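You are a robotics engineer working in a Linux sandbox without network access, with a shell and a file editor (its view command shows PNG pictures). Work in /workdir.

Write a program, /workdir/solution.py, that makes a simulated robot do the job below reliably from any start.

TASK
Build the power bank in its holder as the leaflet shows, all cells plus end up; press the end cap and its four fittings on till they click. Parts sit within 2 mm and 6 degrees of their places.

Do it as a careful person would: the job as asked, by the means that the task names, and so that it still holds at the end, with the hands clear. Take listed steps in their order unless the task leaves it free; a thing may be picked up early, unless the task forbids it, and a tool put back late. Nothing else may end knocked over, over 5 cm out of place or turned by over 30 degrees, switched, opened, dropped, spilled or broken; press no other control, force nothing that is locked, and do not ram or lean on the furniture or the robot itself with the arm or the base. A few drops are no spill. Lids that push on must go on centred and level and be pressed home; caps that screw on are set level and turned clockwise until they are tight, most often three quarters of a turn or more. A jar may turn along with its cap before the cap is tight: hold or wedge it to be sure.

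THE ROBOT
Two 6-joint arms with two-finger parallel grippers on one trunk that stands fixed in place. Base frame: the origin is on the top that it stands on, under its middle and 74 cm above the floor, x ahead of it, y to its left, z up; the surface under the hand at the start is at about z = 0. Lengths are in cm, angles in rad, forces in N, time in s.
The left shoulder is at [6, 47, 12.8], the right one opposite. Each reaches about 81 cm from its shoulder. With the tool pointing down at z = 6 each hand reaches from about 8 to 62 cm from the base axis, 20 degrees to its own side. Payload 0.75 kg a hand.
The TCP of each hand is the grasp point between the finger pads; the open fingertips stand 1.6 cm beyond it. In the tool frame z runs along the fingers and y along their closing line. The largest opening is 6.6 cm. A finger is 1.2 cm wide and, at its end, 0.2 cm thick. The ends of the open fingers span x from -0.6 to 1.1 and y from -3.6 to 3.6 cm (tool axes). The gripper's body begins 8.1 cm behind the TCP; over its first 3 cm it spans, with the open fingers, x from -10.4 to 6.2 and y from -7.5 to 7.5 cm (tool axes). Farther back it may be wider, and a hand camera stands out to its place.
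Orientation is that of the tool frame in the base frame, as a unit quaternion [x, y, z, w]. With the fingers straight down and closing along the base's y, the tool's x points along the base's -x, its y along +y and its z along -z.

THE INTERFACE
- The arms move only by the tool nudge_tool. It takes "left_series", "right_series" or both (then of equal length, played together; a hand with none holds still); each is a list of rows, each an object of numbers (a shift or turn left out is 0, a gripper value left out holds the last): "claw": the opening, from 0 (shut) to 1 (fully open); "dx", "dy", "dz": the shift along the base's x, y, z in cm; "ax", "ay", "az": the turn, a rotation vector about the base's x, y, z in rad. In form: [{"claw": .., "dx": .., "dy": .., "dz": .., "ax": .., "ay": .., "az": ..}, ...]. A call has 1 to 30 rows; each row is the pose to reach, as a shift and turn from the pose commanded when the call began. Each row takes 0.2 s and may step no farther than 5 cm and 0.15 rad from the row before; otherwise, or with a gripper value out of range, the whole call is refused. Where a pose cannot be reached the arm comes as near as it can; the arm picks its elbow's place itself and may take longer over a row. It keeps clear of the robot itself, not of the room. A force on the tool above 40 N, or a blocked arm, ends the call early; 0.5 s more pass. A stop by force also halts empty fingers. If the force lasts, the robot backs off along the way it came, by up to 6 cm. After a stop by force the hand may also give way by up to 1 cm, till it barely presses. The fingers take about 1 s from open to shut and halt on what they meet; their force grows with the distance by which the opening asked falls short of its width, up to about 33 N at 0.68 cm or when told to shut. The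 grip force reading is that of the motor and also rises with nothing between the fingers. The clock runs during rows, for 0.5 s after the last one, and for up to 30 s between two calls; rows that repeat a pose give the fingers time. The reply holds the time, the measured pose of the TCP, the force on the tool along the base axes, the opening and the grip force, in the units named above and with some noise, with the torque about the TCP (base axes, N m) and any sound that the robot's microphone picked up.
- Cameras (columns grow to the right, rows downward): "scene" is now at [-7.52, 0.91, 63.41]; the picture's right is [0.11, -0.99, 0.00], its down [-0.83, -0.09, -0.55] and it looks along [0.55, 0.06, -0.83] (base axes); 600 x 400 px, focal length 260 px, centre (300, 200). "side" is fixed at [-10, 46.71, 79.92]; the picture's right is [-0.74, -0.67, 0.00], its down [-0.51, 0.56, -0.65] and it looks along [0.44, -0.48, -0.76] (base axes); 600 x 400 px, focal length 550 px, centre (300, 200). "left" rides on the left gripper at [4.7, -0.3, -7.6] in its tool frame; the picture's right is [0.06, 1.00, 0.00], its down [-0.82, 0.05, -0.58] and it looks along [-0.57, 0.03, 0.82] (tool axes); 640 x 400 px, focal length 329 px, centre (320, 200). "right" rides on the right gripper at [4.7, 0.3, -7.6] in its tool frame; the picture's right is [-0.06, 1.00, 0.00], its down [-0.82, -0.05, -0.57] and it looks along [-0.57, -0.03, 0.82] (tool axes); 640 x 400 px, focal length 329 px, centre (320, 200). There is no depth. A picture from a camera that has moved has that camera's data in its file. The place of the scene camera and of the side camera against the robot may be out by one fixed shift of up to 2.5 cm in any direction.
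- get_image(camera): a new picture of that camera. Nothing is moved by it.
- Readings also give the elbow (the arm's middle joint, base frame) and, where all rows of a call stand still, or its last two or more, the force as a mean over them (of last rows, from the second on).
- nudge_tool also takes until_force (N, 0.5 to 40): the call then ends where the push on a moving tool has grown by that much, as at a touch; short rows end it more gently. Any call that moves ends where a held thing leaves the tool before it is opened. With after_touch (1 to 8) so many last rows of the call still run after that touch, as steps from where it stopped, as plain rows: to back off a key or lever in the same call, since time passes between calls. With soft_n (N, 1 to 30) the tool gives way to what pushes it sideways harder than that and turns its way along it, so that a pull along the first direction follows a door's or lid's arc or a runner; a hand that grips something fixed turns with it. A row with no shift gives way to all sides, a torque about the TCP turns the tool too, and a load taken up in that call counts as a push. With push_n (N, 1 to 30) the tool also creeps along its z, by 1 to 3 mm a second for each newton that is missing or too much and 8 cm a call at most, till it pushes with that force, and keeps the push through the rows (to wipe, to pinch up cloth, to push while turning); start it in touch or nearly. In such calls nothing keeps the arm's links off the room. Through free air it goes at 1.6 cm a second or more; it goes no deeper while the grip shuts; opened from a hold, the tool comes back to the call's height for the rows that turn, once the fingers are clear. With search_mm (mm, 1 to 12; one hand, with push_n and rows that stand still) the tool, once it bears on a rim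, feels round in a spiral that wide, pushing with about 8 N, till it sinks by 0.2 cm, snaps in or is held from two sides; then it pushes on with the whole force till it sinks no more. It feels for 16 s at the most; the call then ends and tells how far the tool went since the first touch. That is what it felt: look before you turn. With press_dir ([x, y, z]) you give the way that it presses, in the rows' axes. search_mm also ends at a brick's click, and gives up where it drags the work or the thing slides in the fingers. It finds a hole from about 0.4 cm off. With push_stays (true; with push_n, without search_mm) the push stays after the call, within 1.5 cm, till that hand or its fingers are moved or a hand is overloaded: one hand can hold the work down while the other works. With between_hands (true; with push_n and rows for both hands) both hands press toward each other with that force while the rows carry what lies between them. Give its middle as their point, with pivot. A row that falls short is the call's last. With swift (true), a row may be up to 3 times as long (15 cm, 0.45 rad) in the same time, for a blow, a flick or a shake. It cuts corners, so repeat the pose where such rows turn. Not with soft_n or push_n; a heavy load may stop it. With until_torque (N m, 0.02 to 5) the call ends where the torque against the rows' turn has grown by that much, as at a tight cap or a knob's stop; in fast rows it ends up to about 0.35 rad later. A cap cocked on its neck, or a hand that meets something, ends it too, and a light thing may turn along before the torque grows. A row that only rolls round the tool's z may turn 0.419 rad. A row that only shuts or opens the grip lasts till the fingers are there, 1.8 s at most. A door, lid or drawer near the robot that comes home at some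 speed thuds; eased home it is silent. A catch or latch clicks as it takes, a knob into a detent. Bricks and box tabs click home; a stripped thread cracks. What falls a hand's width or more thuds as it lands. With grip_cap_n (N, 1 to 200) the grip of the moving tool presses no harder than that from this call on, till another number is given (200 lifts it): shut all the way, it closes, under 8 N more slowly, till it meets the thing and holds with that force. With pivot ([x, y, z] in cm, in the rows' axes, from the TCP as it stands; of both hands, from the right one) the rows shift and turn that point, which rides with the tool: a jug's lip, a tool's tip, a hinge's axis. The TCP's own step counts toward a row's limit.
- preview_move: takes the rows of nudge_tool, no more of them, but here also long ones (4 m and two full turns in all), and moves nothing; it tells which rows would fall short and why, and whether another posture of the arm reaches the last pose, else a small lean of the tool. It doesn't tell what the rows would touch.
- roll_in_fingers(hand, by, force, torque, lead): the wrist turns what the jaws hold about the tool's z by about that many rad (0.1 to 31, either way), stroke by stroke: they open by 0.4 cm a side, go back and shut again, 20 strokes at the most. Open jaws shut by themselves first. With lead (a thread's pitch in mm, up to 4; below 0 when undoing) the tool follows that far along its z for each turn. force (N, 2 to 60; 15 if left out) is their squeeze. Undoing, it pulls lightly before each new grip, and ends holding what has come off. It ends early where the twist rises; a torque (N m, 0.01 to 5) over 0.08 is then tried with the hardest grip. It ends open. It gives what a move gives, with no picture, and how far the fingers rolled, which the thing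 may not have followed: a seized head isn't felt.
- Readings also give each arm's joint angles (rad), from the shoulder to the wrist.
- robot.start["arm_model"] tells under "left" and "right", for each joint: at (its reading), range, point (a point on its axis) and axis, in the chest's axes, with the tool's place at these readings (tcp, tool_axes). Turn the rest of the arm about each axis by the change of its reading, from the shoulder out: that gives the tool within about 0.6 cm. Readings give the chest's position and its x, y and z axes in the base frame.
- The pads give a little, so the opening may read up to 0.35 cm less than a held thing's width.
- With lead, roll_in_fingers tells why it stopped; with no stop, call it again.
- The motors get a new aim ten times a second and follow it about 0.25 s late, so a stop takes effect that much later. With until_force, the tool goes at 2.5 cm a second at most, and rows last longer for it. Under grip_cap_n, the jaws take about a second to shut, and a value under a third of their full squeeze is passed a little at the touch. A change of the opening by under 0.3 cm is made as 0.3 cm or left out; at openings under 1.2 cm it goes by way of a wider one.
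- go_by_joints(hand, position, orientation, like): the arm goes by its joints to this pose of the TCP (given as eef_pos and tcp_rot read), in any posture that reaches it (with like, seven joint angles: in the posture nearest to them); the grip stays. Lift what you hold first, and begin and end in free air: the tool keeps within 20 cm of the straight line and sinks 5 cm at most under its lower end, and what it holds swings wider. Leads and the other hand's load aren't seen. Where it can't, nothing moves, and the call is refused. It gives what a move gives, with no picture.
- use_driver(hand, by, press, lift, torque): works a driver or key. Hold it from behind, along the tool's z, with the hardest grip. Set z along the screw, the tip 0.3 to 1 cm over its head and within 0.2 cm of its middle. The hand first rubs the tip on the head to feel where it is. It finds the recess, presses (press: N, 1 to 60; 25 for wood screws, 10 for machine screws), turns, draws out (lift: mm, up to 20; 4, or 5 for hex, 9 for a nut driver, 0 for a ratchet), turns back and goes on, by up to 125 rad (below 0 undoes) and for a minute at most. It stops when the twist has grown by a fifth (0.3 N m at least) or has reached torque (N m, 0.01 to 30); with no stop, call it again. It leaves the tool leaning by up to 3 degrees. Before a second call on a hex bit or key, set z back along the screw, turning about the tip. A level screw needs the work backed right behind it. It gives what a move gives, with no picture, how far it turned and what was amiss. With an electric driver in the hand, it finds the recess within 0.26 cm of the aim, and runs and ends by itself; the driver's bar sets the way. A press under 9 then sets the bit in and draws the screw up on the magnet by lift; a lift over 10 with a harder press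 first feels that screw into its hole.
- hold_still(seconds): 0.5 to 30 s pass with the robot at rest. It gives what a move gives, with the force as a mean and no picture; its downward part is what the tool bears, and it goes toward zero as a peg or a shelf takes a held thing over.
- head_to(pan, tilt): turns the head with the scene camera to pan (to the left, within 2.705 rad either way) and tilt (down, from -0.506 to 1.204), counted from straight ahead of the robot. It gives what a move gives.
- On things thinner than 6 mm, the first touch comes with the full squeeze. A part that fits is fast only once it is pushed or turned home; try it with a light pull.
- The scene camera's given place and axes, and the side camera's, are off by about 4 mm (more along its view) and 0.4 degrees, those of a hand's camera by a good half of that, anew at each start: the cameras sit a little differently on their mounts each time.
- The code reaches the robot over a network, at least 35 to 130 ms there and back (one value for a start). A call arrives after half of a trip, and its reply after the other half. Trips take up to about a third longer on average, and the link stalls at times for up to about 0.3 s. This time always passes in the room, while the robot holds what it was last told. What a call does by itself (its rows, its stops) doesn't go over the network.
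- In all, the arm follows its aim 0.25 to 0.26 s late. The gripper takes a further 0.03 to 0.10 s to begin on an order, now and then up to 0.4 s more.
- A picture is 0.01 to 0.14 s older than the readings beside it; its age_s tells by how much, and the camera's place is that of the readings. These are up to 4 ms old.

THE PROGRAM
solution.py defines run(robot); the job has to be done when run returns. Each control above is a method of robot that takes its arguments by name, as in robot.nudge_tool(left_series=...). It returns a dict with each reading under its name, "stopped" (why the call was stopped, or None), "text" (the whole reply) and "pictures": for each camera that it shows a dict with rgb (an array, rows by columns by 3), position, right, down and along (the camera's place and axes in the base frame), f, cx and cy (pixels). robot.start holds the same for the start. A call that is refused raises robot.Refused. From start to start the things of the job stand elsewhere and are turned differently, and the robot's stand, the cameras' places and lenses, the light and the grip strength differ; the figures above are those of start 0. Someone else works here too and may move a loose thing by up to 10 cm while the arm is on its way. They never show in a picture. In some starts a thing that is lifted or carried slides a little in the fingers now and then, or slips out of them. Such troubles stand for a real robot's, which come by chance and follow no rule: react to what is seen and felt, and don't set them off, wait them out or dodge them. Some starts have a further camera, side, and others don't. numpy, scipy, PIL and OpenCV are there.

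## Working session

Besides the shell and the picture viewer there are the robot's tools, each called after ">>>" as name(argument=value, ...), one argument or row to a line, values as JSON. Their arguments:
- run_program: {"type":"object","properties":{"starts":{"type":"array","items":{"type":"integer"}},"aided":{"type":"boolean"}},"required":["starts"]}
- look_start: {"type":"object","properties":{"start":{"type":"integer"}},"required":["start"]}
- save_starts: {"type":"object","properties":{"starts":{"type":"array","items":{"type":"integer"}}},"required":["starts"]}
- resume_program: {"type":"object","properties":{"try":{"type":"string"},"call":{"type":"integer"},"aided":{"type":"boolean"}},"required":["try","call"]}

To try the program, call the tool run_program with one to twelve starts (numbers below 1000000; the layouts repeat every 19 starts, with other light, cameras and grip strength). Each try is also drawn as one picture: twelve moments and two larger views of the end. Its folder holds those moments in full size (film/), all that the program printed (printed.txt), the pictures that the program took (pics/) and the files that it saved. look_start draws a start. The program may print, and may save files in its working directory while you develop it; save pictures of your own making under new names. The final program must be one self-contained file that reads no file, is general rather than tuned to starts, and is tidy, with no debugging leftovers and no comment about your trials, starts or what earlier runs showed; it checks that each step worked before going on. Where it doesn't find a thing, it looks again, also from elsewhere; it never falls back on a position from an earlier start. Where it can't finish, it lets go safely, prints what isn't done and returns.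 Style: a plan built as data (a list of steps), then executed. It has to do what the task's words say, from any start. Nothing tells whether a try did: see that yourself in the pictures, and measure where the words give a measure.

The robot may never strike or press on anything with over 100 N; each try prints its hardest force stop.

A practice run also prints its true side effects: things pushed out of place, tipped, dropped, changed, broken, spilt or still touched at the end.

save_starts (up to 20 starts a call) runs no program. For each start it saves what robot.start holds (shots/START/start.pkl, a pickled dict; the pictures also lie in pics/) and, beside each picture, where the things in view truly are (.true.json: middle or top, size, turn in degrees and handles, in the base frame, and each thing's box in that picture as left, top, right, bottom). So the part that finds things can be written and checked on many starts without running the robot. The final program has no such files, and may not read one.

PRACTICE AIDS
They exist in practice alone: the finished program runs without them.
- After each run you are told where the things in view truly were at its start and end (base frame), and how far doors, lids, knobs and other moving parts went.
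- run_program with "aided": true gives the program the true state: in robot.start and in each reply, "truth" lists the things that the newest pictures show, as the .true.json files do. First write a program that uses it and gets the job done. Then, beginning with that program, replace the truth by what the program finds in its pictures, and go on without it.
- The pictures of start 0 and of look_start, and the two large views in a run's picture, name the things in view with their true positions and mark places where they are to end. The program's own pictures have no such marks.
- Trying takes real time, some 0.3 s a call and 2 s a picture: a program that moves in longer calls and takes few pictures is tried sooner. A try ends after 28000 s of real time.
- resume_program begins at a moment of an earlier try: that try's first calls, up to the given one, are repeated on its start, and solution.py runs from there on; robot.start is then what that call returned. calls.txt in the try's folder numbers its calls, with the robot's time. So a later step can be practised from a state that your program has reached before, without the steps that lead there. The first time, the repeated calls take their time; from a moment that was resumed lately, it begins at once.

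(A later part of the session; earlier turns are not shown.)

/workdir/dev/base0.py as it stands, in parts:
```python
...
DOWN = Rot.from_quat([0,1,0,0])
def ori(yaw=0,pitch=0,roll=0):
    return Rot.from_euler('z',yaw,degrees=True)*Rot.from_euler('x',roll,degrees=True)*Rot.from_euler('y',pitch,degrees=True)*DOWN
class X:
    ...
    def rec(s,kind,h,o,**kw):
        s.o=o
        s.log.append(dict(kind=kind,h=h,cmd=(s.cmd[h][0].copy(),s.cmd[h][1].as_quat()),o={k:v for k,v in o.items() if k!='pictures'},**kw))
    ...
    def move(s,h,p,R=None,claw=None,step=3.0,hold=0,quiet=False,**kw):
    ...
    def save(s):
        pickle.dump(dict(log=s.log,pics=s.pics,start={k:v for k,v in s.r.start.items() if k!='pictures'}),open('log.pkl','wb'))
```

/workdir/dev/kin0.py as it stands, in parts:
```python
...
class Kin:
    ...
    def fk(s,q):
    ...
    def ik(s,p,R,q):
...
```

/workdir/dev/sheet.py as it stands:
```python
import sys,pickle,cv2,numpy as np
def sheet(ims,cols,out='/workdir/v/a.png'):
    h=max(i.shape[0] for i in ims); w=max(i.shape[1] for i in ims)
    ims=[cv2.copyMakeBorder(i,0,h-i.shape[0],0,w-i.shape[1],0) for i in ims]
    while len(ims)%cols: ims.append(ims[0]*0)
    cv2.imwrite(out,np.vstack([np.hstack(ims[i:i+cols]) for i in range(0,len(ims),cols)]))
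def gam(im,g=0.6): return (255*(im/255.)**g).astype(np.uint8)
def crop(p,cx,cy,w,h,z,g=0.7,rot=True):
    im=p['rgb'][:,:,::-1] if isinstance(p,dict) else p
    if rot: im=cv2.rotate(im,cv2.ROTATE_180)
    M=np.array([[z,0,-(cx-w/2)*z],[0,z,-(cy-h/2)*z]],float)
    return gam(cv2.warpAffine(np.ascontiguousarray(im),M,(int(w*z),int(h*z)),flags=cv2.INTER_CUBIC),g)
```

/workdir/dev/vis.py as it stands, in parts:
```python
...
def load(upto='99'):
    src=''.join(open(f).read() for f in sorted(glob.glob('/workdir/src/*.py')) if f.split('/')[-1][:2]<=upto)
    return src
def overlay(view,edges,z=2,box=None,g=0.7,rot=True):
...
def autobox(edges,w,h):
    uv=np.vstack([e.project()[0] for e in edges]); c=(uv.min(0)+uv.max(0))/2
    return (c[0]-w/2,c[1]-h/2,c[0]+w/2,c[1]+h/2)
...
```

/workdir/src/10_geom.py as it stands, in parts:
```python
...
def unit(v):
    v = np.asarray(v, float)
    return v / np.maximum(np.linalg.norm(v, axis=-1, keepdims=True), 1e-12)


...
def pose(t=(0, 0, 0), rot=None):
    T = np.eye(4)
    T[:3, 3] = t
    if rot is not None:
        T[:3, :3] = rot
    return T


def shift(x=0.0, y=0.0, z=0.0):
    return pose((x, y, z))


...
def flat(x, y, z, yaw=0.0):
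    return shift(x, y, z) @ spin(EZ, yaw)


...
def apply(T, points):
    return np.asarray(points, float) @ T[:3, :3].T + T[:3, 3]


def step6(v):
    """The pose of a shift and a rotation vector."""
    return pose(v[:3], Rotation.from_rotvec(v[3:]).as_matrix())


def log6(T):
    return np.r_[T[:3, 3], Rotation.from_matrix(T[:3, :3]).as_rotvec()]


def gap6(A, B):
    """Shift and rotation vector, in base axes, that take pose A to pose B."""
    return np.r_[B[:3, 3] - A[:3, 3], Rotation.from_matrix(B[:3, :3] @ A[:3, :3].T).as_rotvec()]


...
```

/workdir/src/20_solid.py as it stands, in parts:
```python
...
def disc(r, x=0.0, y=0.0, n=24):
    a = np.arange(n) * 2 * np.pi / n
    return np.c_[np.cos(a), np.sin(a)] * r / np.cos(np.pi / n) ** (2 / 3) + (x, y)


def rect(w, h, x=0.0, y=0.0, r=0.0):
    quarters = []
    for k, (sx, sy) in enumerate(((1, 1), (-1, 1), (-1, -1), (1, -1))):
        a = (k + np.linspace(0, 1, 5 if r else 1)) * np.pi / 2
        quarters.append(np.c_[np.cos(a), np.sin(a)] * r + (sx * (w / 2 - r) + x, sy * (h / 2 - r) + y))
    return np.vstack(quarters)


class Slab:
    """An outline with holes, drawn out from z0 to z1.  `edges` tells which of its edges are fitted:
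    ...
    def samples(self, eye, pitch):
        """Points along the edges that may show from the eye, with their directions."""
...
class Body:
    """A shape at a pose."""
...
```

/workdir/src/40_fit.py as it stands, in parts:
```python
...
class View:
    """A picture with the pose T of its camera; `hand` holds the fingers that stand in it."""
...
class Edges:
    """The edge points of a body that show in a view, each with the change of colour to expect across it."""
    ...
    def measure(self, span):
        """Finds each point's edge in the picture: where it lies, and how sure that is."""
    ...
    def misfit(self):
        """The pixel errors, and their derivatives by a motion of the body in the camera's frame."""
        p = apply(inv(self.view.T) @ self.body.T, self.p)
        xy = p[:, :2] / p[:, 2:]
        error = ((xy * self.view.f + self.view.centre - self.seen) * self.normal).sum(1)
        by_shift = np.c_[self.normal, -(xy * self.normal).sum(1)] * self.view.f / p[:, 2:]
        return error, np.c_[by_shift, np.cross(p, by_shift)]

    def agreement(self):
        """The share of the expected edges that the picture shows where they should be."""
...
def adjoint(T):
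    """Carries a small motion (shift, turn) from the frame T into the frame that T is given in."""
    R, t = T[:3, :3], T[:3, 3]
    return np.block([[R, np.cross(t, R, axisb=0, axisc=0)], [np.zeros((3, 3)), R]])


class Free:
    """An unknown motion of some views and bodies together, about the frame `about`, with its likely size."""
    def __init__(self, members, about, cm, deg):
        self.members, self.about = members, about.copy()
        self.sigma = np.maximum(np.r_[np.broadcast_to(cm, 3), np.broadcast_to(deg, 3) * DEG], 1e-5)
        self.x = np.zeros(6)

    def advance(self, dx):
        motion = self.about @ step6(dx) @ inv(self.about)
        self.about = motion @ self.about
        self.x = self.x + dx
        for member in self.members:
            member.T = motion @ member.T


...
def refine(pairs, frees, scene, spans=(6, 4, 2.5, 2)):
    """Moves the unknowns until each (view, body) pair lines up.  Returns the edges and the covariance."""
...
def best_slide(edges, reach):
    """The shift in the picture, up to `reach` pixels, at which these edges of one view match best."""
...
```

View /workdir/v/a.png

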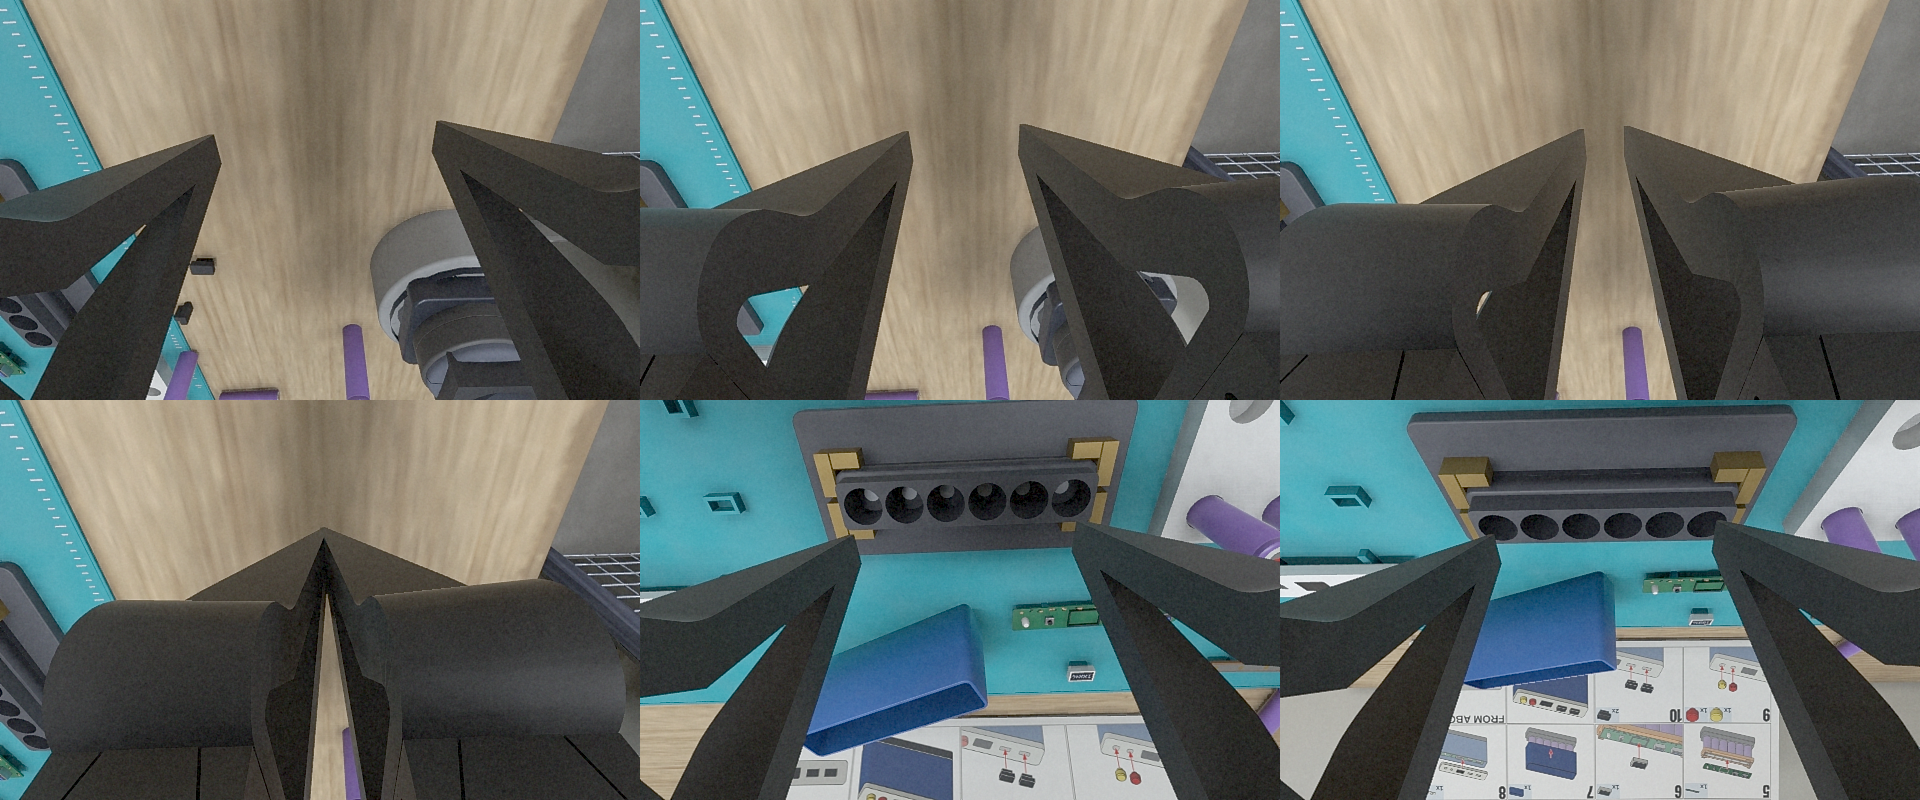

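```bash
cd /workdir; cat > dev/fing.py <<'EOF'
from vis import *
exec(load('40'))
from scipy.optimize import least_squares
d=pickle.load(open('runs/004_start0/log.pkl','rb')); P=d['pics']
def tcp(p):
    h=p['cam'];r=p['read']; return pose(r[h+'_eef_pos'],Rotation.from_quat(r[h+'_tcp_rot']).as_matrix())
for h in ('right','left'):
    M=np.array([log6(inv(tcp(p))@View(p).T) for p in P if p['cam']==h]); print(h,M.mean(0).round(4).tolist(),M.std(0).round(4).tolist())
    if h=='right': Mr=step6(M.mean(0))
# silhouette points
def scan(im,p0,p1):
    n=200; t=np.linspace(0,1,n)[:,None]; uv=(np.array(p0)*(1-t)+np.array(p1)*t).astype(np.float32)
    v=cv2.remap(im,uv[None,:,0],uv[None,:,1],cv2.INTER_LINEAR)[0].mean(1)
    g=gaussian_filter1d(v,4,order=1); return uv[g.argmin()]
f=329;c=np.array([319.5,199.5])
def proj(p):
    q=apply(inv(Mr),p); return q[...,:2]/q[...,2:]*f+c
# vertices: outF,inF,inB,backRoot,outRoot ; y is offset outward
X0=np.array([[.6,.2,1.6],[.6,0,1.6],[-.5,0,1.6],[-1.5,.1,-3.5],[2,1.8,-3.5]],float)
def V(X,w,s): return np.c_[X[:,0],s*(w/2+X[:,1]),X[:,2]]
X=X0.copy()
def unpack(x):
    X=x[:15].reshape(5,3).copy(); X[3,2]=-3.5;X[4,2]=-3.5; X[0,2]=X[1,2]=X[2,2]; X[1,1]=X[2,1]; return X
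x=np.r_[X0.ravel(),0]
for span in (25,12,6,3,3):
    obs=[]
    X=unpack(x)
    for p in P[:5]:
        w=p['read']['right_width']; im=p['rgb'].astype(np.float32)
        for s in (-1,1):
            uv=proj(V(X,w,s)+[0,x[15],0])
            for (a,b,ts) in ((0,4,np.linspace(.04,.4,8)),(1,2,(.2,.4,.6,.8)),(2,3,np.linspace(.05,.7,8)),(0,1,(.3,.5,.7))):
                for t in ts:
                    q=uv[a]*(1-t)+uv[b]*t; n=unit((uv[b]-uv[a])[::-1]*(1,-1))
                    if n@(uv[[3,4,2]].mean(0)-q)<0: n=-n
                    if not(5<q[0]<635 and 5<q[1]<395): continue
                    obs.append((w,s,a,b,scan(im,q-n*span,q+n*span)))
    def res(x):
        X=unpack(x); r=[]
        for w,s,a,b,q in obs:
            uv=proj(V(X,w,s)+[0,x[15],0]); n=unit((uv[b]-uv[a])[::-1]*(1,-1)); r.append(n@(q-uv[a]))
        return np.r_[r,(x[:15]-X0.ravel())*0.3]
    o=least_squares(res,x,loss='cauchy',f_scale=span/4); x=o.x
    print(span,np.median(np.abs(o.fun)).round(2),unpack(x).round(3).tolist(),x[15].round(3))
EOF
cd /workdir; PYTHONPATH=dev python3 dev/fing.py
```

```text
Traceback (most recent call last):
  File "/workdir/dev/fing.py", line 1, in <module>
    from vis import *
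  File "/workdir/dev/vis.py", line 3, in <module>
    from sheet import *
  File "/workdir/dev/sheet.py", line 1, in <module>
    import sys,pickle,cv2,numpy as np
ModuleNotFoundError: No module named 'cv2'
```

```bash
cd /workdir; echo $PYTHONPATH; python3 dev/fing.py
```

```text
right [4.7204, 0.3573, -7.5327, -0.4675, -0.4981, 1.5743] [0.0569, 0.0385, 0.0188, 0.0011, 0.0014, 0.0009]
left [4.6621, -0.3177, -7.5712, -0.4908, -0.4631, 1.459] [0.0465, 0.0294, 0.0207, 0.0013, 0.0011, 0.0008]
25 0.45 [[0.876, 0.267, 1.599], [0.258, -0.004, 1.599], [-0.112, -0.004, 1.599], [-2.082, 0.53, -3.5], [1.889, 2.44, -3.5]] 0.227
12 0.25 [[0.929, -0.003, 1.681], [0.419, -0.006, 1.681], [-0.118, -0.006, 1.681], [-2.081, 0.542, -3.5], [1.796, 2.798, -3.5]] 0.234
6 0.27 [[0.93, -0.004, 1.681], [0.337, -0.007, 1.681], [-0.13, -0.007, 1.681], [-2.018, 0.53, -3.5], [1.832, 2.685, -3.5]] 0.236
3 0.23 [[0.931, -0.001, 1.678], [0.539, -0.008, 1.678], [-0.126, -0.008, 1.678], [-2.024, 0.528, -3.5], [1.779, 2.83, -3.5]] 0.236
3 0.28 [[0.931, -0.002, 1.68], [0.696, -0.007, 1.68], [-0.128, -0.007, 1.68], [-2.038, 0.532, -3.5], [1.802, 2.759, -3.5]] 0.236
```

```bash
cd /workdir; cat > src/30_parts.py <<'EOF'

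# ---------------------------------------------------------------- the parts (x is the long axis, z = 0 the foot)

D = dict(plate_z=0.8, br_h=2.0, br_x=7.25, br_y=2.15, br_t=0.6, br_lx=1.9, br_gap=0.15,
         fl_h=1.2, up_l=12.6, up_w=2.4, base_h=2.4, bore=0.96, pitch=2.0, floor=0.4, contact=0.4,
         rack_r=1.0, plate_r=0.6, plate_l=17, plate_w=8)
CORNERS = ((1, 1), (1, -1), (-1, 1), (-1, -1))


def holder_shape():
    slabs = [Slab(rect(D['plate_l'], D['plate_w'], r=D['plate_r']), 0, D['plate_z'], 'steel')]
    x, y, t, lx, g = (D[k] for k in ('br_x', 'br_y', 'br_t', 'br_lx', 'br_gap'))
    for sx, sy in CORNERS:
        ell = np.array([(x, g), (x, y), (x - lx, y), (x - lx, y - t), (x - t, y - t), (x - t, g)]) * (sx, sy)
        slabs.append(Slab(ell[::sx * sy], D['plate_z'], D['br_h'], 'brass'))
    return slabs


def base_shape():
    xs = (np.arange(6) - 2.5) * D['pitch']
    bores = [disc(D['bore'], x) for x in xs]
    return [Slab(rect(13.1, 2.9, r=0.45), 0, D['fl_h'], 'base', edges=''),
            Slab(rect(D['up_l'], D['up_w'], r=0.3), D['fl_h'], D['base_h'], 'base', bores, wall='bore', edges='th')]


def mat_shape():
    return [Slab(rect(68, 28, r=1.0), 0, 0.3, 'teal', edges='tb')]


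def rack_shape():
    return [Slab(rect(12.4, 9.2), 0, 1.5, 'white', [disc(D['rack_r'], x, y) for x in (-4.2, 0, 4.2) for y in (-2.7, 2.7)], edges='tbvh')]

EOF
cat > src/45_hand.py <<'EOF'

class Fingers:
    """The outline of both fingers in their own camera's picture.  `mount` is the camera's pose in the tool frame."""

    TIP = np.array([(0.93, 0.0, 1.68), (-0.13, 0.0, 1.68)])
    BACK, FRONT = np.array([-2.04, 0.53, -3.5]), np.array([1.80, 2.76, -3.5])
    KNUCKLE = np.array([(2.35, 1.0, -4.0), (2.35, 9.0, -4.0), (0.0, 9.0, -5.0), (0.0, 1.0, -5.0)])

    def __init__(self, view, mount, width):
        self.mount, self.width = mount, width
        self.mask = np.zeros(view.rgb.shape[:2], np.uint8)
        for side in (-1, 1):
            wedge = np.vstack([self.TIP, self.BACK, (-2.04, 9.0, -3.5), (1.0, 9.0, -3.5), self.FRONT])
            for outline in (wedge, self.KNUCKLE):
                uv = self.pixels(view, outline, side)
                cv2.fillPoly(self.mask, [np.round(uv * 16).astype(np.int32)], 1, shift=4)
        self.near = cv2.dilate(self.mask, np.ones((9, 9), np.uint8))

    def pixels(self, view, points, side):
        p = apply(inv(self.mount), (points + (0, self.width / 2, 0)) * (1, side, 1))
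        return p[:, :2] / p[:, 2:] * view.f + view.centre

    @staticmethod
    def at(mask, uv):
        return mask[np.clip(np.round(uv[:, 1]).astype(int), 0, mask.shape[0] - 1),
                    np.clip(np.round(uv[:, 0]).astype(int), 0, mask.shape[1] - 1)] > 0

    def cast(self, view, uv, reach, colour):
        hidden = self.at(self.mask, uv)
        reach[hidden], colour[hidden] = 1.0, COLOUR['black']

    def clear(self, view, uv, depth):
        return ~self.at(self.near, uv)

EOF
cat > dev/cal1.py <<'EOF'
from vis import *
exec(load('45'))
def tcp(p):
    h=p['cam'];r=p['read']; return pose(r[h+'_eef_pos'],Rotation.from_quat(r[h+'_tcp_rot']).as_matrix())
MOUNT={'right':step6(np.array([4.7204, 0.3573, -7.5327, -0.4675, -0.4981, 1.5743])),'left':step6(np.array([4.6621, -0.3177, -7.5712, -0.4908, -0.4631, 1.459]))}
def mkview(p,dy=0):
    v=View(p); v.hand=Fingers(v,shift(0,-dy,0)@MOUNT[p['cam']],p['read'][p['cam']+'_width']); v.p=p; return v
Y=-np.pi/2
def scene0(hx=30.3,hy=-1.5):
    return [Body('holder',holder_shape(),flat(hx,hy,.3,Y)),Body('base',base_shape(),flat(hx,hy,1.1,Y)),Body('mat',mat_shape(),flat(hx+5.5,hy,0,Y)),Body('rack',rack_shape(),flat(hx-1,hy+17.5,.3,Y))]
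def turn_view(v,s):
    v.T=v.T@step6(np.array([0,0,0,s[1]/v.f,-s[0]/v.f,0]))
def locate(v,S,bodies):
    e=[Edges(v,b,S) for b in bodies]; e=[x for x in e if len(x)]
    s,sc=best_slide(e,40); turn_view(v,s)
    f=Free([v],v.T,1.0,3)
    e,c=refine([(v,b) for b in bodies],[f],S,(10,8,6,4,3,2))
    return e,s,sc
if __name__=='__main__':
    d=pickle.load(open('runs/004_start0/log.pkl','rb')); P=d['pics']
    S=scene0(); ims=[]
    for i in (6,8,11,42):
        v=mkview(P[i],0.23*(P[i]['cam']=='right')); t=time.time()
        e,s,sc=locate(v,S,S[:2])
        g=gap6(v.read,v.T)
        print(i,s,sc,g[:3],g[3:]/DEG,[round(x.agreement(),2) for x in e],time.time()-t)
        ims.append(overlay(v,e,2.2,autobox(e[:1],420,230)))
    sheet(ims,2)
EOF
python3 dev/cal1.py
```

```text
6 [-1.  -8.5] 0.4410440380341505 [-0.15  0.05  0.03] [-0.34 -1.58  0.83] [0.67, 0.6] 0.16062593460083008
8 [-8.5 -8.5] 0.6095727231752217 [-0.09  0.19  0.28] [-0.12 -0.9   1.1 ] [0.69, 0.84] 0.13661527633666992
11 [ 8.  -2.5] 0.5750100083056146 [0.15 0.28 0.18] [-0.49 -1.43  0.84] [0.82, 0.67] 0.09588193893432617
42 [6.5 9.5] 0.5009169885895606 [0.41 0.77 0.38] [ 0.86  1.81 -1.38] [0.76, 0.83] 0.1000220775604248
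```

View /workdir/v/a.png

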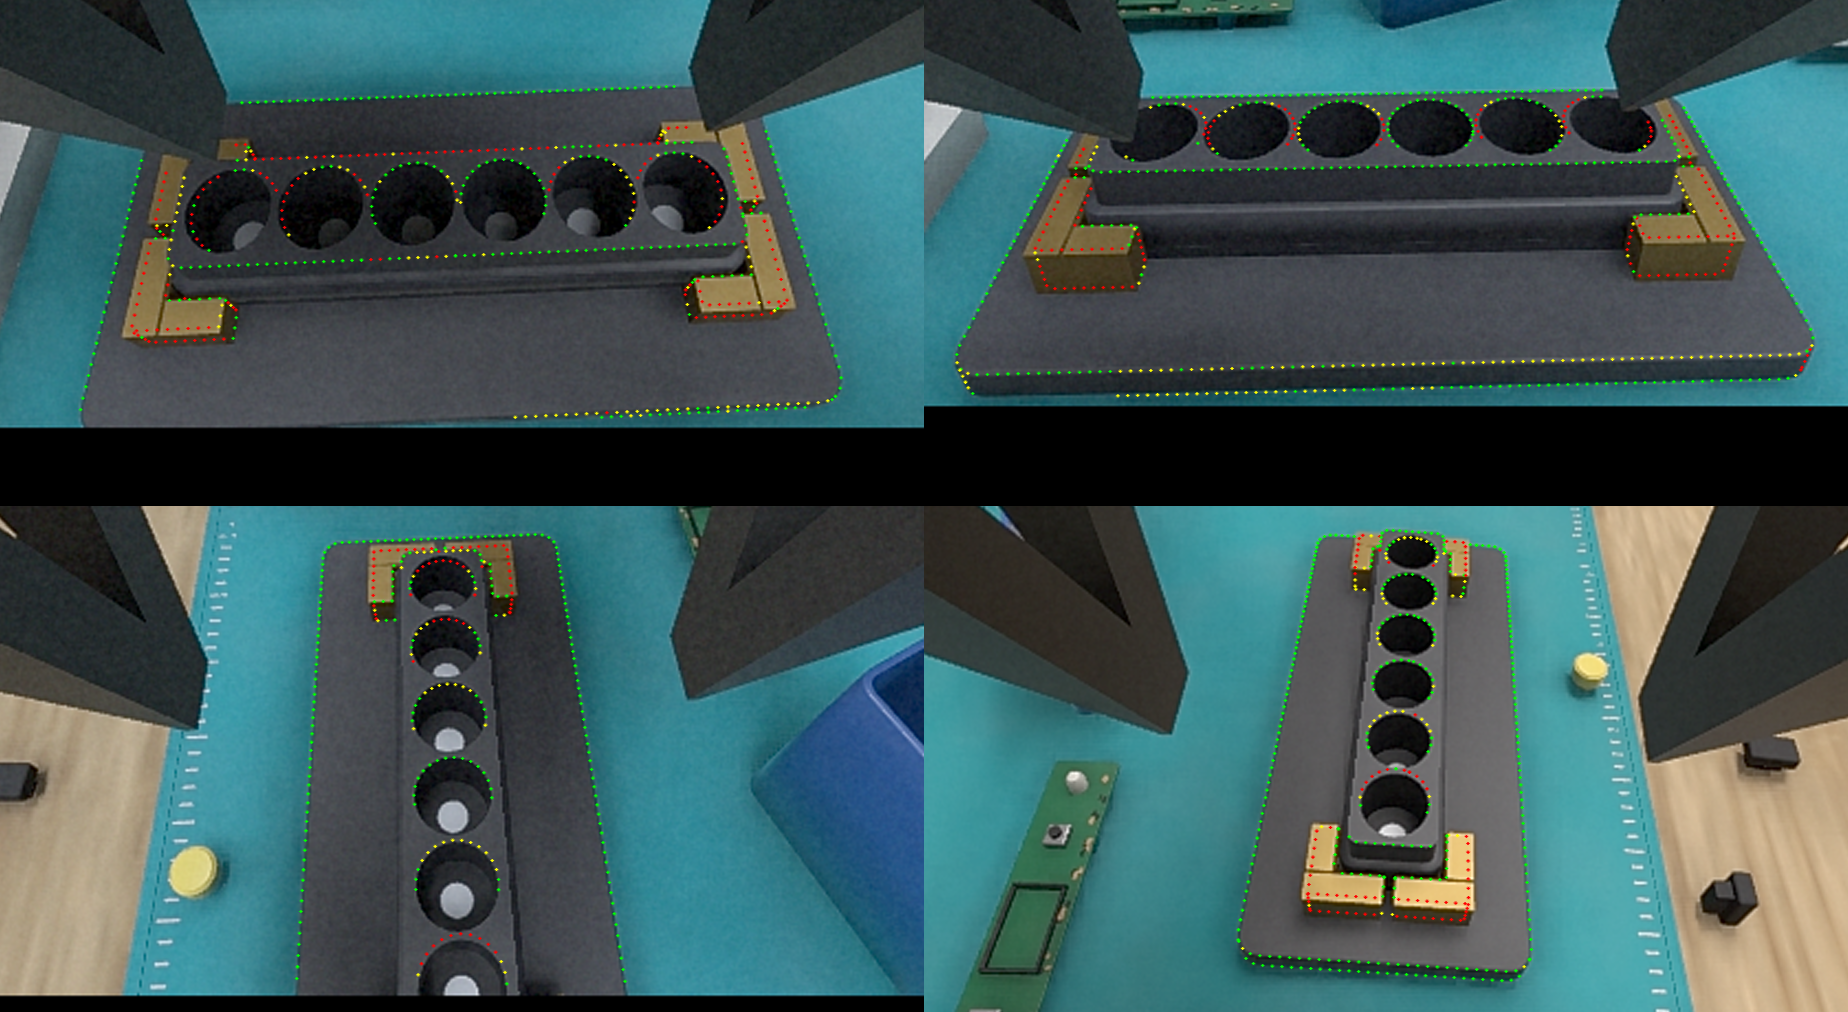

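```bash
cd /workdir; cat > dev/bundle.py <<'EOF'
from scipy.spatial import cKDTree
def dense(slabs,eye):
    f=[s.samples(eye,0.02) for s in slabs]; return np.vstack([a for a,b in f]),np.vstack([b for a,b in f])
def bundle(pairs,frees,scene,shapes,keys,spans,sig=0.3,spacing=4.0):
    """shapes: body name -> function"""
    D0={k:D[k] for k in keys}
    for span in spans:
        for b in {b for v,b in pairs}: b.slabs=shapes[b.name]()
        edges=[Edges(v,b,scene(v) if callable(scene) else scene,spacing) for v,b in pairs]; edges=[e for e in edges if len(e)]
        pert={}
        for k in keys:
            D[k]+=0.01; pert[k]={n:f() for n,f in shapes.items()}; D[k]-=0.01
        n=len(keys); m=6*len(frees)
        sigma=np.r_[np.concatenate([f.sigma for f in frees]),np.full(n,sig)]
        H=np.diag(sigma**-2.); g=np.r_[np.concatenate([f.x for f in frees]),[D[k]-D0[k] for k in keys]]/sigma**2
        errs=[]
        for e in edges:
            e.measure(span); err,bm=e.misfit()
            J=np.zeros((len(e),m+n))
            for i,f in enumerate(frees):
                s=(e.body in f.members)-(e.view in f.members)
                if s: J[:,6*i:6*i+6]=bm@adjoint(inv(e.view.T)@f.about)*s
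            eye=apply(inv(e.body.T),e.view.pos); Rc=(inv(e.view.T)@e.body.T)[:3,:3]
            for j,k in enumerate(keys):
                sl=[a for a,b in zip(pert[k][e.body.name],e.body.slabs) if not(a.a.shape==b.a.shape and np.allclose(a.a,b.a) and a.z0==b.z0 and a.z1==b.z1)]
                if not sl: continue
                p,w=dense(pert[k][e.body.name],eye)
                i=cKDTree(np.c_[p,w*0.05]).query(np.c_[e.p,e.way*0.05])[1]
                dp=p[i]-e.p; dp-=w[i]*(dp*w[i]).sum(1)[:,None]
                J[:,m+j]=((dp/0.01)@Rc.T*bm[:,:3]).sum(1)
            sc=span*0.45
            w=e.sure*e.trust/(1+(err/sc)**2)**2/max(sc,1)**2
            H+=J.T@(J*w[:,None]); g+=J.T@(w*err); errs.append(np.abs(err[e.sure>0]))
        C=np.linalg.inv(H); dx=-C@g
        for i,f in enumerate(frees): f.advance(dx[6*i:6*i+6])
        for j,k in enumerate(keys): D[k]+=dx[m+j]
    print('median err',np.median(np.concatenate(errs)).round(3),' '.join(f'{k}={D[k]:.3f}({np.sqrt(C[m+j,m+j]):.3f})' for j,k in enumerate(keys)))
    for b in {b for v,b in pairs}: b.slabs=shapes[b.name]()
EOF
cat > dev/cal2.py <<'EOF'
from cal1 import *
exec(open('dev/bundle.py').read())
import cal1
D.update(br_x=7.45,br_y=2.35,br_t=0.8,br_lx=2.1,pitch=2.05,up_l=12.75,up_w=2.5)
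d=pickle.load(open('runs/004_start0/log.pkl','rb')); P=d['pics']
S=scene0(); V=[]
for i in list(range(6,20))+[42,43,44,45]:
    v=mkview(P[i],0.23*(P[i]['cam']=='right')); locate(v,S,S[:2]); V.append(v)
fr=[Free([v],v.T,1,3) for v in V]+[Free([S[1]],S[1].T,(0.1,0.1,0),(0,0,1))]
keys=[k for k in D if k not in('floor','contact','rack_r','plate_l','fl_h')]
for sp in ((5,4,3,3),(2.5,2,2,2)):
    bundle([(v,b) for v in V for b in S[:2]],fr,S,dict(holder=holder_shape,base=base_shape),keys,sp)
print(fr[-1].x)
for v in V:
    g=gap6(v.read,v.T); print(g[:3],g[3:]/DEG)
sheet([overlay(v,e:=[Edges(v,b,S) for b in S[:2]],2.2,autobox(e[:1],420,200)) for v in (V[2],V[14])],2)
EOF
python3 dev/cal2.py
```

```text
median err 0.117 plate_z=0.725(0.016) br_h=1.969(0.016) br_x=7.405(0.007) br_y=2.289(0.004) br_t=0.716(0.006) br_lx=2.110(0.009) br_gap=0.172(0.008) up_l=12.639(0.016) up_w=2.417(0.009) base_h=2.354(0.016) bore=0.938(0.003) pitch=2.058(0.003) plate_r=0.579(0.024) plate_w=7.994(0.008)
median err 1.598 plate_z=0.728(0.299) br_h=1.969(0.300) br_x=7.394(0.296) br_y=2.289(0.300) br_t=0.716(0.300) br_lx=2.110(0.300) br_gap=0.181(0.297) up_l=12.639(0.300) up_w=2.435(0.263) base_h=2.358(0.297) bore=0.965(0.232) pitch=2.059(0.272) plate_r=0.579(0.300) plate_w=7.997(0.299)
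[ 0. -0.  0.  0.  0. -0.]
[-0.32 -0.04  0.03] [-0.16 -2.01  0.99]
[-0.24 -0.01 -0.03] [-0.14 -1.69  0.88]
[-0.41  0.05  0.04] [ 0.12 -2.21  1.42]
[-0.13 -0.04  0.03] [-0.   -1.92  1.29]
[-0.04  0.16  0.1 ] [-0.16 -1.94  0.86]
[0.16 0.24 0.19] [-0.42 -1.4   0.83]
[0.21 0.06 0.14] [-0.42 -1.38  1.27]
[0.16 0.41 0.24] [-0.47 -1.17  0.85]
[0.1  0.45 0.27] [-0.36 -1.06  0.68]
[-0.13  0.56  0.37] [-0.22 -1.54  1.22]
[0.15 0.21 0.18] [-0.41 -1.41  0.8 ]
[-0.35 -0.04  0.01] [-0.07 -1.99  0.72]
[-0.42  0.02  0.03] [ 0.16 -1.84  0.96]
[-0.5  -0.05  0.04] [-0.04 -1.68  0.25]
[0.41 0.86 0.32] [ 0.59  1.81 -1.39]
[0.1  0.86 0.29] [ 1.08  0.95 -1.01]
[0.34 0.8  0.21] [ 0.23  1.5  -1.61]
[0.78 0.72 0.25] [ 0.51  2.05 -1.61]Traceback (most recent call last):
  File "/workdir/dev/cal2.py", line 16, in <module>
    sheet([overlay(v,e:=[Edges(v,b,S) for b in S[:2]],2.2,autobox(e[:1],420,200)) for v in (V[2],V[14])],2)
                                                          ~~~~~~~^^^^^^^^^^^^^^^
  File "/workdir/dev/vis.py", line 22, in autobox
    uv=np.vstack([e.project()[0] for e in edges]); c=(uv.min(0)+uv.max(0))/2
                                                      ~~~~~~^^^
    return umr_minimum(a, axis, None, out, keepdims, initial, where)
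ValueError: zero-size array to reduction operation minimum which has no identity
```

View /workdir/v/a.png

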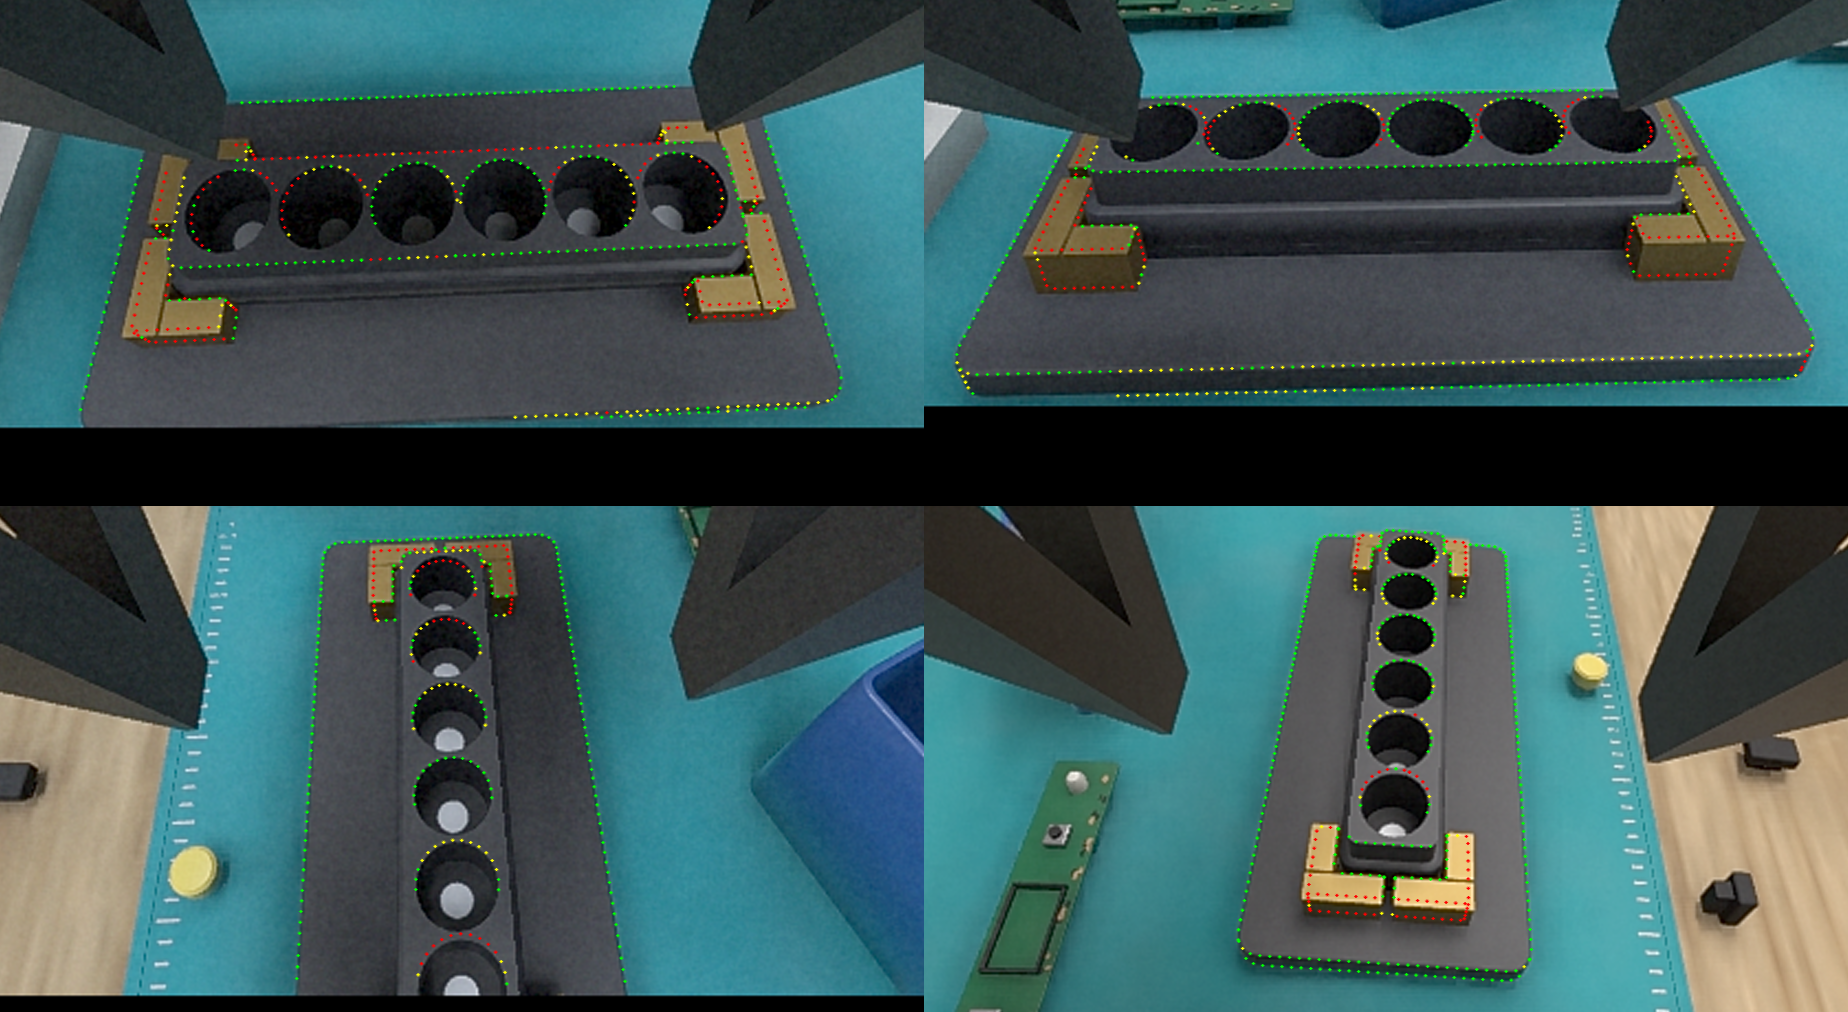

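```bash
cd /workdir; python3 - <<'EOF'
s=open('src/40_fit.py').read()
s=s.replace("""        motion = self.about @ step6(dx) @ inv(self.about)
        self.about = motion @ self.about
""","""        motion = self.about @ step6(dx) @ inv(self.about)
        self.about = self.about @ step6(dx)
""").replace("members, about.copy()","members, step6(log6(about))")
open('src/40_fit.py','w').write(s)
s=open('dev/cal2.py').read()
s=s[:s.index('for v in V:\n    g=')]+'''
W=[]
for i in range(20,38):
    v=mkview(P[i],0.23); locate(v,S,S[:2]); W.append(v)
    A=v.read@inv(MOUNT['right']);B=v.T@inv(MOUNT['right'])
    g=gap6(A,B); print(i,A[:3,3],'tcp err',g[:3],g[3:]/DEG,np.array(P[i]['read']['right_joint angles'])[[0,1,3,4,5,6]])
pickle.dump([(v.p['cam'],v.p['read'],v.read,v.T) for v in V+W],open('dev/poses0.pkl','wb'))
'''
open('dev/cal2.py','w').write(s)
EOF
python3 dev/cal2.py
```

```text
median err 0.109 plate_z=0.735(0.014) br_h=1.973(0.014) br_x=7.407(0.006) br_y=2.290(0.004) br_t=0.716(0.006) br_lx=2.110(0.008) br_gap=0.173(0.008) up_l=12.643(0.014) up_w=2.421(0.008) base_h=2.360(0.014) bore=0.939(0.003) pitch=2.058(0.003) plate_r=0.566(0.020) plate_w=7.992(0.006)
median err 0.102 plate_z=0.724(0.011) br_h=1.967(0.010) br_x=7.408(0.004) br_y=2.293(0.003) br_t=0.720(0.004) br_lx=2.119(0.006) br_gap=0.170(0.006) up_l=12.638(0.010) up_w=2.417(0.006) base_h=2.356(0.010) bore=0.939(0.002) pitch=2.057(0.002) plate_r=0.571(0.015) plate_w=7.993(0.005)
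[ 0. -0.  0. -0. -0. -0.]
20 [30.7 -3.3 11.5] tcp err [0.17 0.02 0.05] [-0.16 -1.63  0.99] [1.05 0.54 1.17 0.02 1.43 0.52]
21 [29.   -3.28 10.09] tcp err [0.15 0.03 0.05] [-0.14 -1.58  1.07] [1.08 0.54 1.22 0.02 1.41 0.55]
22 [26.97 -3.21  9.96] tcp err [0.15 0.05 0.08] [-0.1  -1.54  1.09] [1.12 0.51 1.27 0.02 1.39 0.59]
23 [28.71 -3.36 10.96] tcp err [0.16 0.02 0.06] [-0.14 -1.54  1.06] [1.08 0.51 1.24 0.02 1.4  0.56]
24 [28.93 -1.46 11.32] tcp err [0.12 0.05 0.08] [-0.15 -1.57  0.99] [1.1  0.56 1.13 0.02 1.45 0.57]
25 [28.71 -3.15  9.88] tcp err [0.17 0.03 0.05] [-0.15 -1.53  1.07] [1.09 0.54 1.22 0.02 1.41 0.56]
26 [28.77 -5.19  9.98] tcp err [0.17 0.03 0.06] [-0.11 -1.52  1.16] [1.06 0.47 1.33 0.02 1.37 0.54]
27 [28.93 -3.5  11.44] tcp err [0.16 0.06 0.06] [-0.12 -1.59  1.06] [1.08 0.5  1.24 0.02 1.4  0.55]
28 [28.9  -3.44 13.03] tcp err [0.16 0.02 0.05] [-0.11 -1.59  0.98] [1.08 0.5  1.19 0.02 1.46 0.55]
29 [28.89 -3.31 11.81] tcp err [0.16 0.04 0.07] [-0.12 -1.57  1.04] [1.08 0.5  1.23 0.02 1.41 0.55]
30 [28.89 -3.27 10.1 ] tcp err [0.17 0.02 0.05] [-0.13 -1.53  1.11] [1.08 0.51 1.27 0.02 1.35 0.55]
31 [28.85 -3.39 11.17] tcp err [0.15 0.03 0.06] [-0.13 -1.55  1.05] [1.08 0.51 1.23 0.02 1.41 0.55]
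32 [28.78 -3.39 11.55] tcp err [0.14 0.03 0.06] [-0.14 -1.54  1.04] [1.08 0.5  1.23 0.02 1.41 0.56]
33 [28.74 -3.22 10.01] tcp err [0.15 0.05 0.06] [-0.14 -1.51  1.08] [1.09 0.53 1.23 0.01 1.41 0.56]
34 [28.88 -3.34 10.01] tcp err [0.17 0.07 0.04] [-0.14 -1.53  1.07] [1.08 0.53 1.23 0.02 1.41 0.55]
35 [28.68 -3.35 11.54] tcp err [0.15 0.04 0.07] [-0.12 -1.53  1.04] [1.09 0.5  1.24 0.01 1.4  0.56]
36 [28.8  -3.37 11.54] tcp err [0.13 0.04 0.07] [-0.13 -1.56  1.06] [1.08 0.5  1.23 0.02 1.41 0.55]
37 [28.83 -3.32 11.49] tcp err [0.15 0.03 0.06] [-0.13 -1.58  1.06] [1.08 0.5  1.23 0.01 1.41 0.56]
```

```bash
cd /workdir
sed -i "s/D = dict(plate_z=0.8.*/D = dict(plate_z=0.77, br_h=2.0, br_x=7.408, br_y=2.293, br_t=0.72, br_lx=2.119, br_gap=0.17,/; s/fl_h=1.2, up_l=12.6, up_w=2.4, base_h=2.4, bore=0.96, pitch=2.0,/fl_h=1.2, up_l=12.638, up_w=2.417, base_h=2.39, bore=0.939, pitch=2.057,/; s/plate_r=0.6/plate_r=0.57/" src/30_parts.py
cat dev/base0.py dev/kin0.py > solution.py; cat >> solution.py <<'EOF'
def run(robot):
    x=X(robot); h='right'; K=Kin(robot.start,h)
    _m=x.move
    x.move=lambda *a,**k:_m(*a,**{**k,'quiet':True})
    x.move('left',[30,40,24],DOWN)
    x.move(h,[29,-4,14],ori(90),hold=2)
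    def q0(): return K.ik(x.cmd[h][0],x.cmd[h][1].as_matrix(),np.array(x.o[h+'_joint angles'])[J])
    def path(qs,tag):
        p0,R0=x.cmd[h]; rows=[]
        for q in qs:
            p,R,_=K.fk(q); d=p-p0; rv=(Rot.from_matrix(R)*R0.inv()).as_rotvec()
            rows.append(dict(dx=d[0],dy=d[1],dz=d[2],ax=rv[0],ay=rv[1],az=rv[2]))
        o=robot.nudge_tool(right_series=rows); x.cmd[h]=[p,Rot.from_matrix(R)]; x.rec(tag,h,o)
    for s in (0.5,0.5,0.5,0.5,2,4,8):
        x.rec('hold',h,robot.hold_still(seconds=s))
    Q=q0()
    for j,stp in enumerate((0.003,0.008,0.008,0.006,0.008,0.006)):
        for k in (2,4,6,5,4,3,2,1,0,-1,-2,-3,-4,-3,-2,-1,0,1,2,3,0):
            q=Q.copy(); q[j]+=k*stp; path([q],f'j{j}')
    rng=np.random.default_rng(0)
    A=np.array([0.012,0.035,0.03,0.02,0.03,0.02])
    for mode in range(3):
      for i in range(4):
        q=Q+rng.normal(size=6)*0.04; path([(q+q0())/2,q],'away')
        if mode==0: qs=[Q+A*(-1)**k*(1-k/10) for k in range(11)]
        if mode==1: qs=[Q+A*(-1)**(k//2)*(1-(k//2)/7) for k in range(15)]
        if mode==2: qs=[Q+A*(-1)**k*2*(1-k/20) for k in range(21)]
        path([(q+Q)/2]+qs,f'dither{mode}')
    x.save()
EOF
cat > dev/an1.py <<'EOF'
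import sys; sys.path.insert(0,'dev')
from kin0 import *
import glob
d=pickle.load(open(sorted(glob.glob('runs/*/log.pkl'))[-1],'rb'))
k=Kin(d['start'],'right');h='right'
rows={}
for i,l in enumerate(d['log']):
    if l['h']!='right': continue
    o=l['o']
    qr=np.array(o[h+'_joint angles'])[J]
    q=k.ik(np.array(o[h+'_eef_pos']),Rot.from_quat(o[h+'_tcp_rot']).as_matrix(),qr)
    qc=k.ik(l['cmd'][0],Rot.from_quat(l['cmd'][1]).as_matrix(),qr)
    if l['kind']=='hold': Q=qc; print('hold',o['t'],o[h+'_eef_pos'],o[h+'_tcp_rot'],qr*1000,o[h+'_force'])
    elif l['kind'][0]=='j': rows.setdefault(l['kind'],[]).append(np.r_[qc-Q,q-Q,qr-Q]*1000)
    elif l['kind'][0]=='d': print(l['kind'],np.array(o[h+'_eef_pos'])-l['cmd'][0],np.round((q-qc)*1000))
for n,r in rows.items():
    r=np.array(r); j=int(n[1]); print(n,'cmd',r[:,j].round().astype(int).tolist()); print('   ik ',r[:,6+j].round().astype(int).tolist());print('   rd ',r[:,12+j].round().astype(int).tolist())
    if j in(1,2): print('   oth',r[:,6+3-j].round().astype(int).tolist())
EOF
```

```text
(no output)
```

>>> run_program(
  starts=[0],
)

```text
start 0: the program crashed; ended at 135 s after 137 calls; force stops 0; side effects: none; picture: runs/005_start0/film.png
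truly, at the start (base frame, cm): purple cell middle [17.3, 20.2, 0.9], turned 93.0 degrees; purple cell middle [6.2, 8.7, 3.3], turned -2.0 degrees; purple cell middle [22.1, 12.0, 3.6], turned 53.0 degrees; purple cell middle [53.1, 27.0, 0.9], turned -90.0 degrees; purple cell middle [32.0, 16.0, 3.9], turned -90.0 degrees; purple cell middle [32.0, 11.8, 3.9], turned -90.0 degrees; orange cell spacer middle [33.1, 31.6, 1.0], turned -105.0 degrees; contact strip middle [45.8, 23.5, 1.1], turned -92.0 degrees; green charge board middle [39.8, 7.5, 1.4], turned -88.0 degrees; charge gauge middle [45.8, 7.5, 1.3], turned -90.0 degrees; blue aluminium sleeve middle [42.8, -7.0, 3.8], turned -66.0 degrees; white end cap middle [37.8, -21.5, 1.5], turned -90.0 degrees; rubber port cover middle [20.4, 4.5, 0.9], turned -1.0 degrees; rubber port cover middle [17.5, -0.7, 0.6], turned -4.0 degrees; red power button middle [27.9, -20.4, 0.9], turned -126.0 degrees; yellow torch lens middle [23.5, -3.5, 0.9], turned -32.0 degrees
truly, at the end (base frame, cm): purple cell middle [17.3, 20.2, 0.9], turned 93.0 degrees; purple cell middle [6.2, 8.7, 3.3], turned -2.0 degrees; purple cell middle [22.1, 12.0, 3.6], turned 53.0 degrees; purple cell middle [53.1, 27.0, 0.9], turned -90.0 degrees; purple cell middle [32.0, 16.0, 3.9], turned -90.0 degrees; purple cell middle [32.0, 11.8, 3.9], turned -90.0 degrees; orange cell spacer middle [33.1, 31.6, 1.0], turned -105.0 degrees; contact strip middle [45.8, 23.5, 1.1], turned -92.0 degrees; green charge board middle [39.8, 7.5, 1.4], turned -88.0 degrees; charge gauge middle [45.8, 7.5, 1.3], turned -90.0 degrees; blue aluminium sleeve middle [42.8, -7.0, 3.8], turned -66.0 degrees; white end cap middle [37.8, -21.5, 1.5],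 turned -90.0 degrees; rubber port cover middle [20.4, 4.5, 0.9], turned -1.0 degrees; rubber port cover middle [17.5, -0.7, 0.6], turned -4.0 degrees; red power button middle [27.9, -20.4, 0.9], turned -126.0 degrees; yellow torch lens middle [23.5, -3.5, 0.9], turned -32.0 degrees
Traceback (most recent call last):
  File "solution.py", line 102, in run
    path([(q+Q)/2]+qs,f'dither{mode}')
    ~~~~^^^^^^^^^^^^^^^^^^^^^^^^^^^^^^
  File "solution.py", line 87, in path
    o=robot.nudge_tool(right_series=rows); x.cmd[h]=[p,Rot.from_matrix(R)]; x.rec(tag,h,o)
Refused: row 3 steps farther than a row can; nothing moved
```

```bash
cd /workdir; python3 dev/an1.py
```

```text
(no output)
```

```bash
cd /workdir; python3 - <<'EOF'
s=open('solution.py').read()
s=s.replace("    rng=np.random.default_rng(0)\n","    x.save()\n    rng=np.random.default_rng(0)\n")
s=s.replace("A=np.array([0.012,0.035,0.03,0.02,0.03,0.02])","A=np.array([0.012,0.03,-0.03,0.02,0.03,0.02])")
s=s.replace("A*(-1)**k*2*(1-k/20)","A*(-1)**k*1.3*(1-k/20)")
s=s.replace("path([(q+Q)/2]+qs,f'dither{mode}')","path([(q+Q)/2,Q]+qs,f'dither{mode}'); x.save()")
open('solution.py','w').write(s)
EOF
```

```text
(no output)
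```

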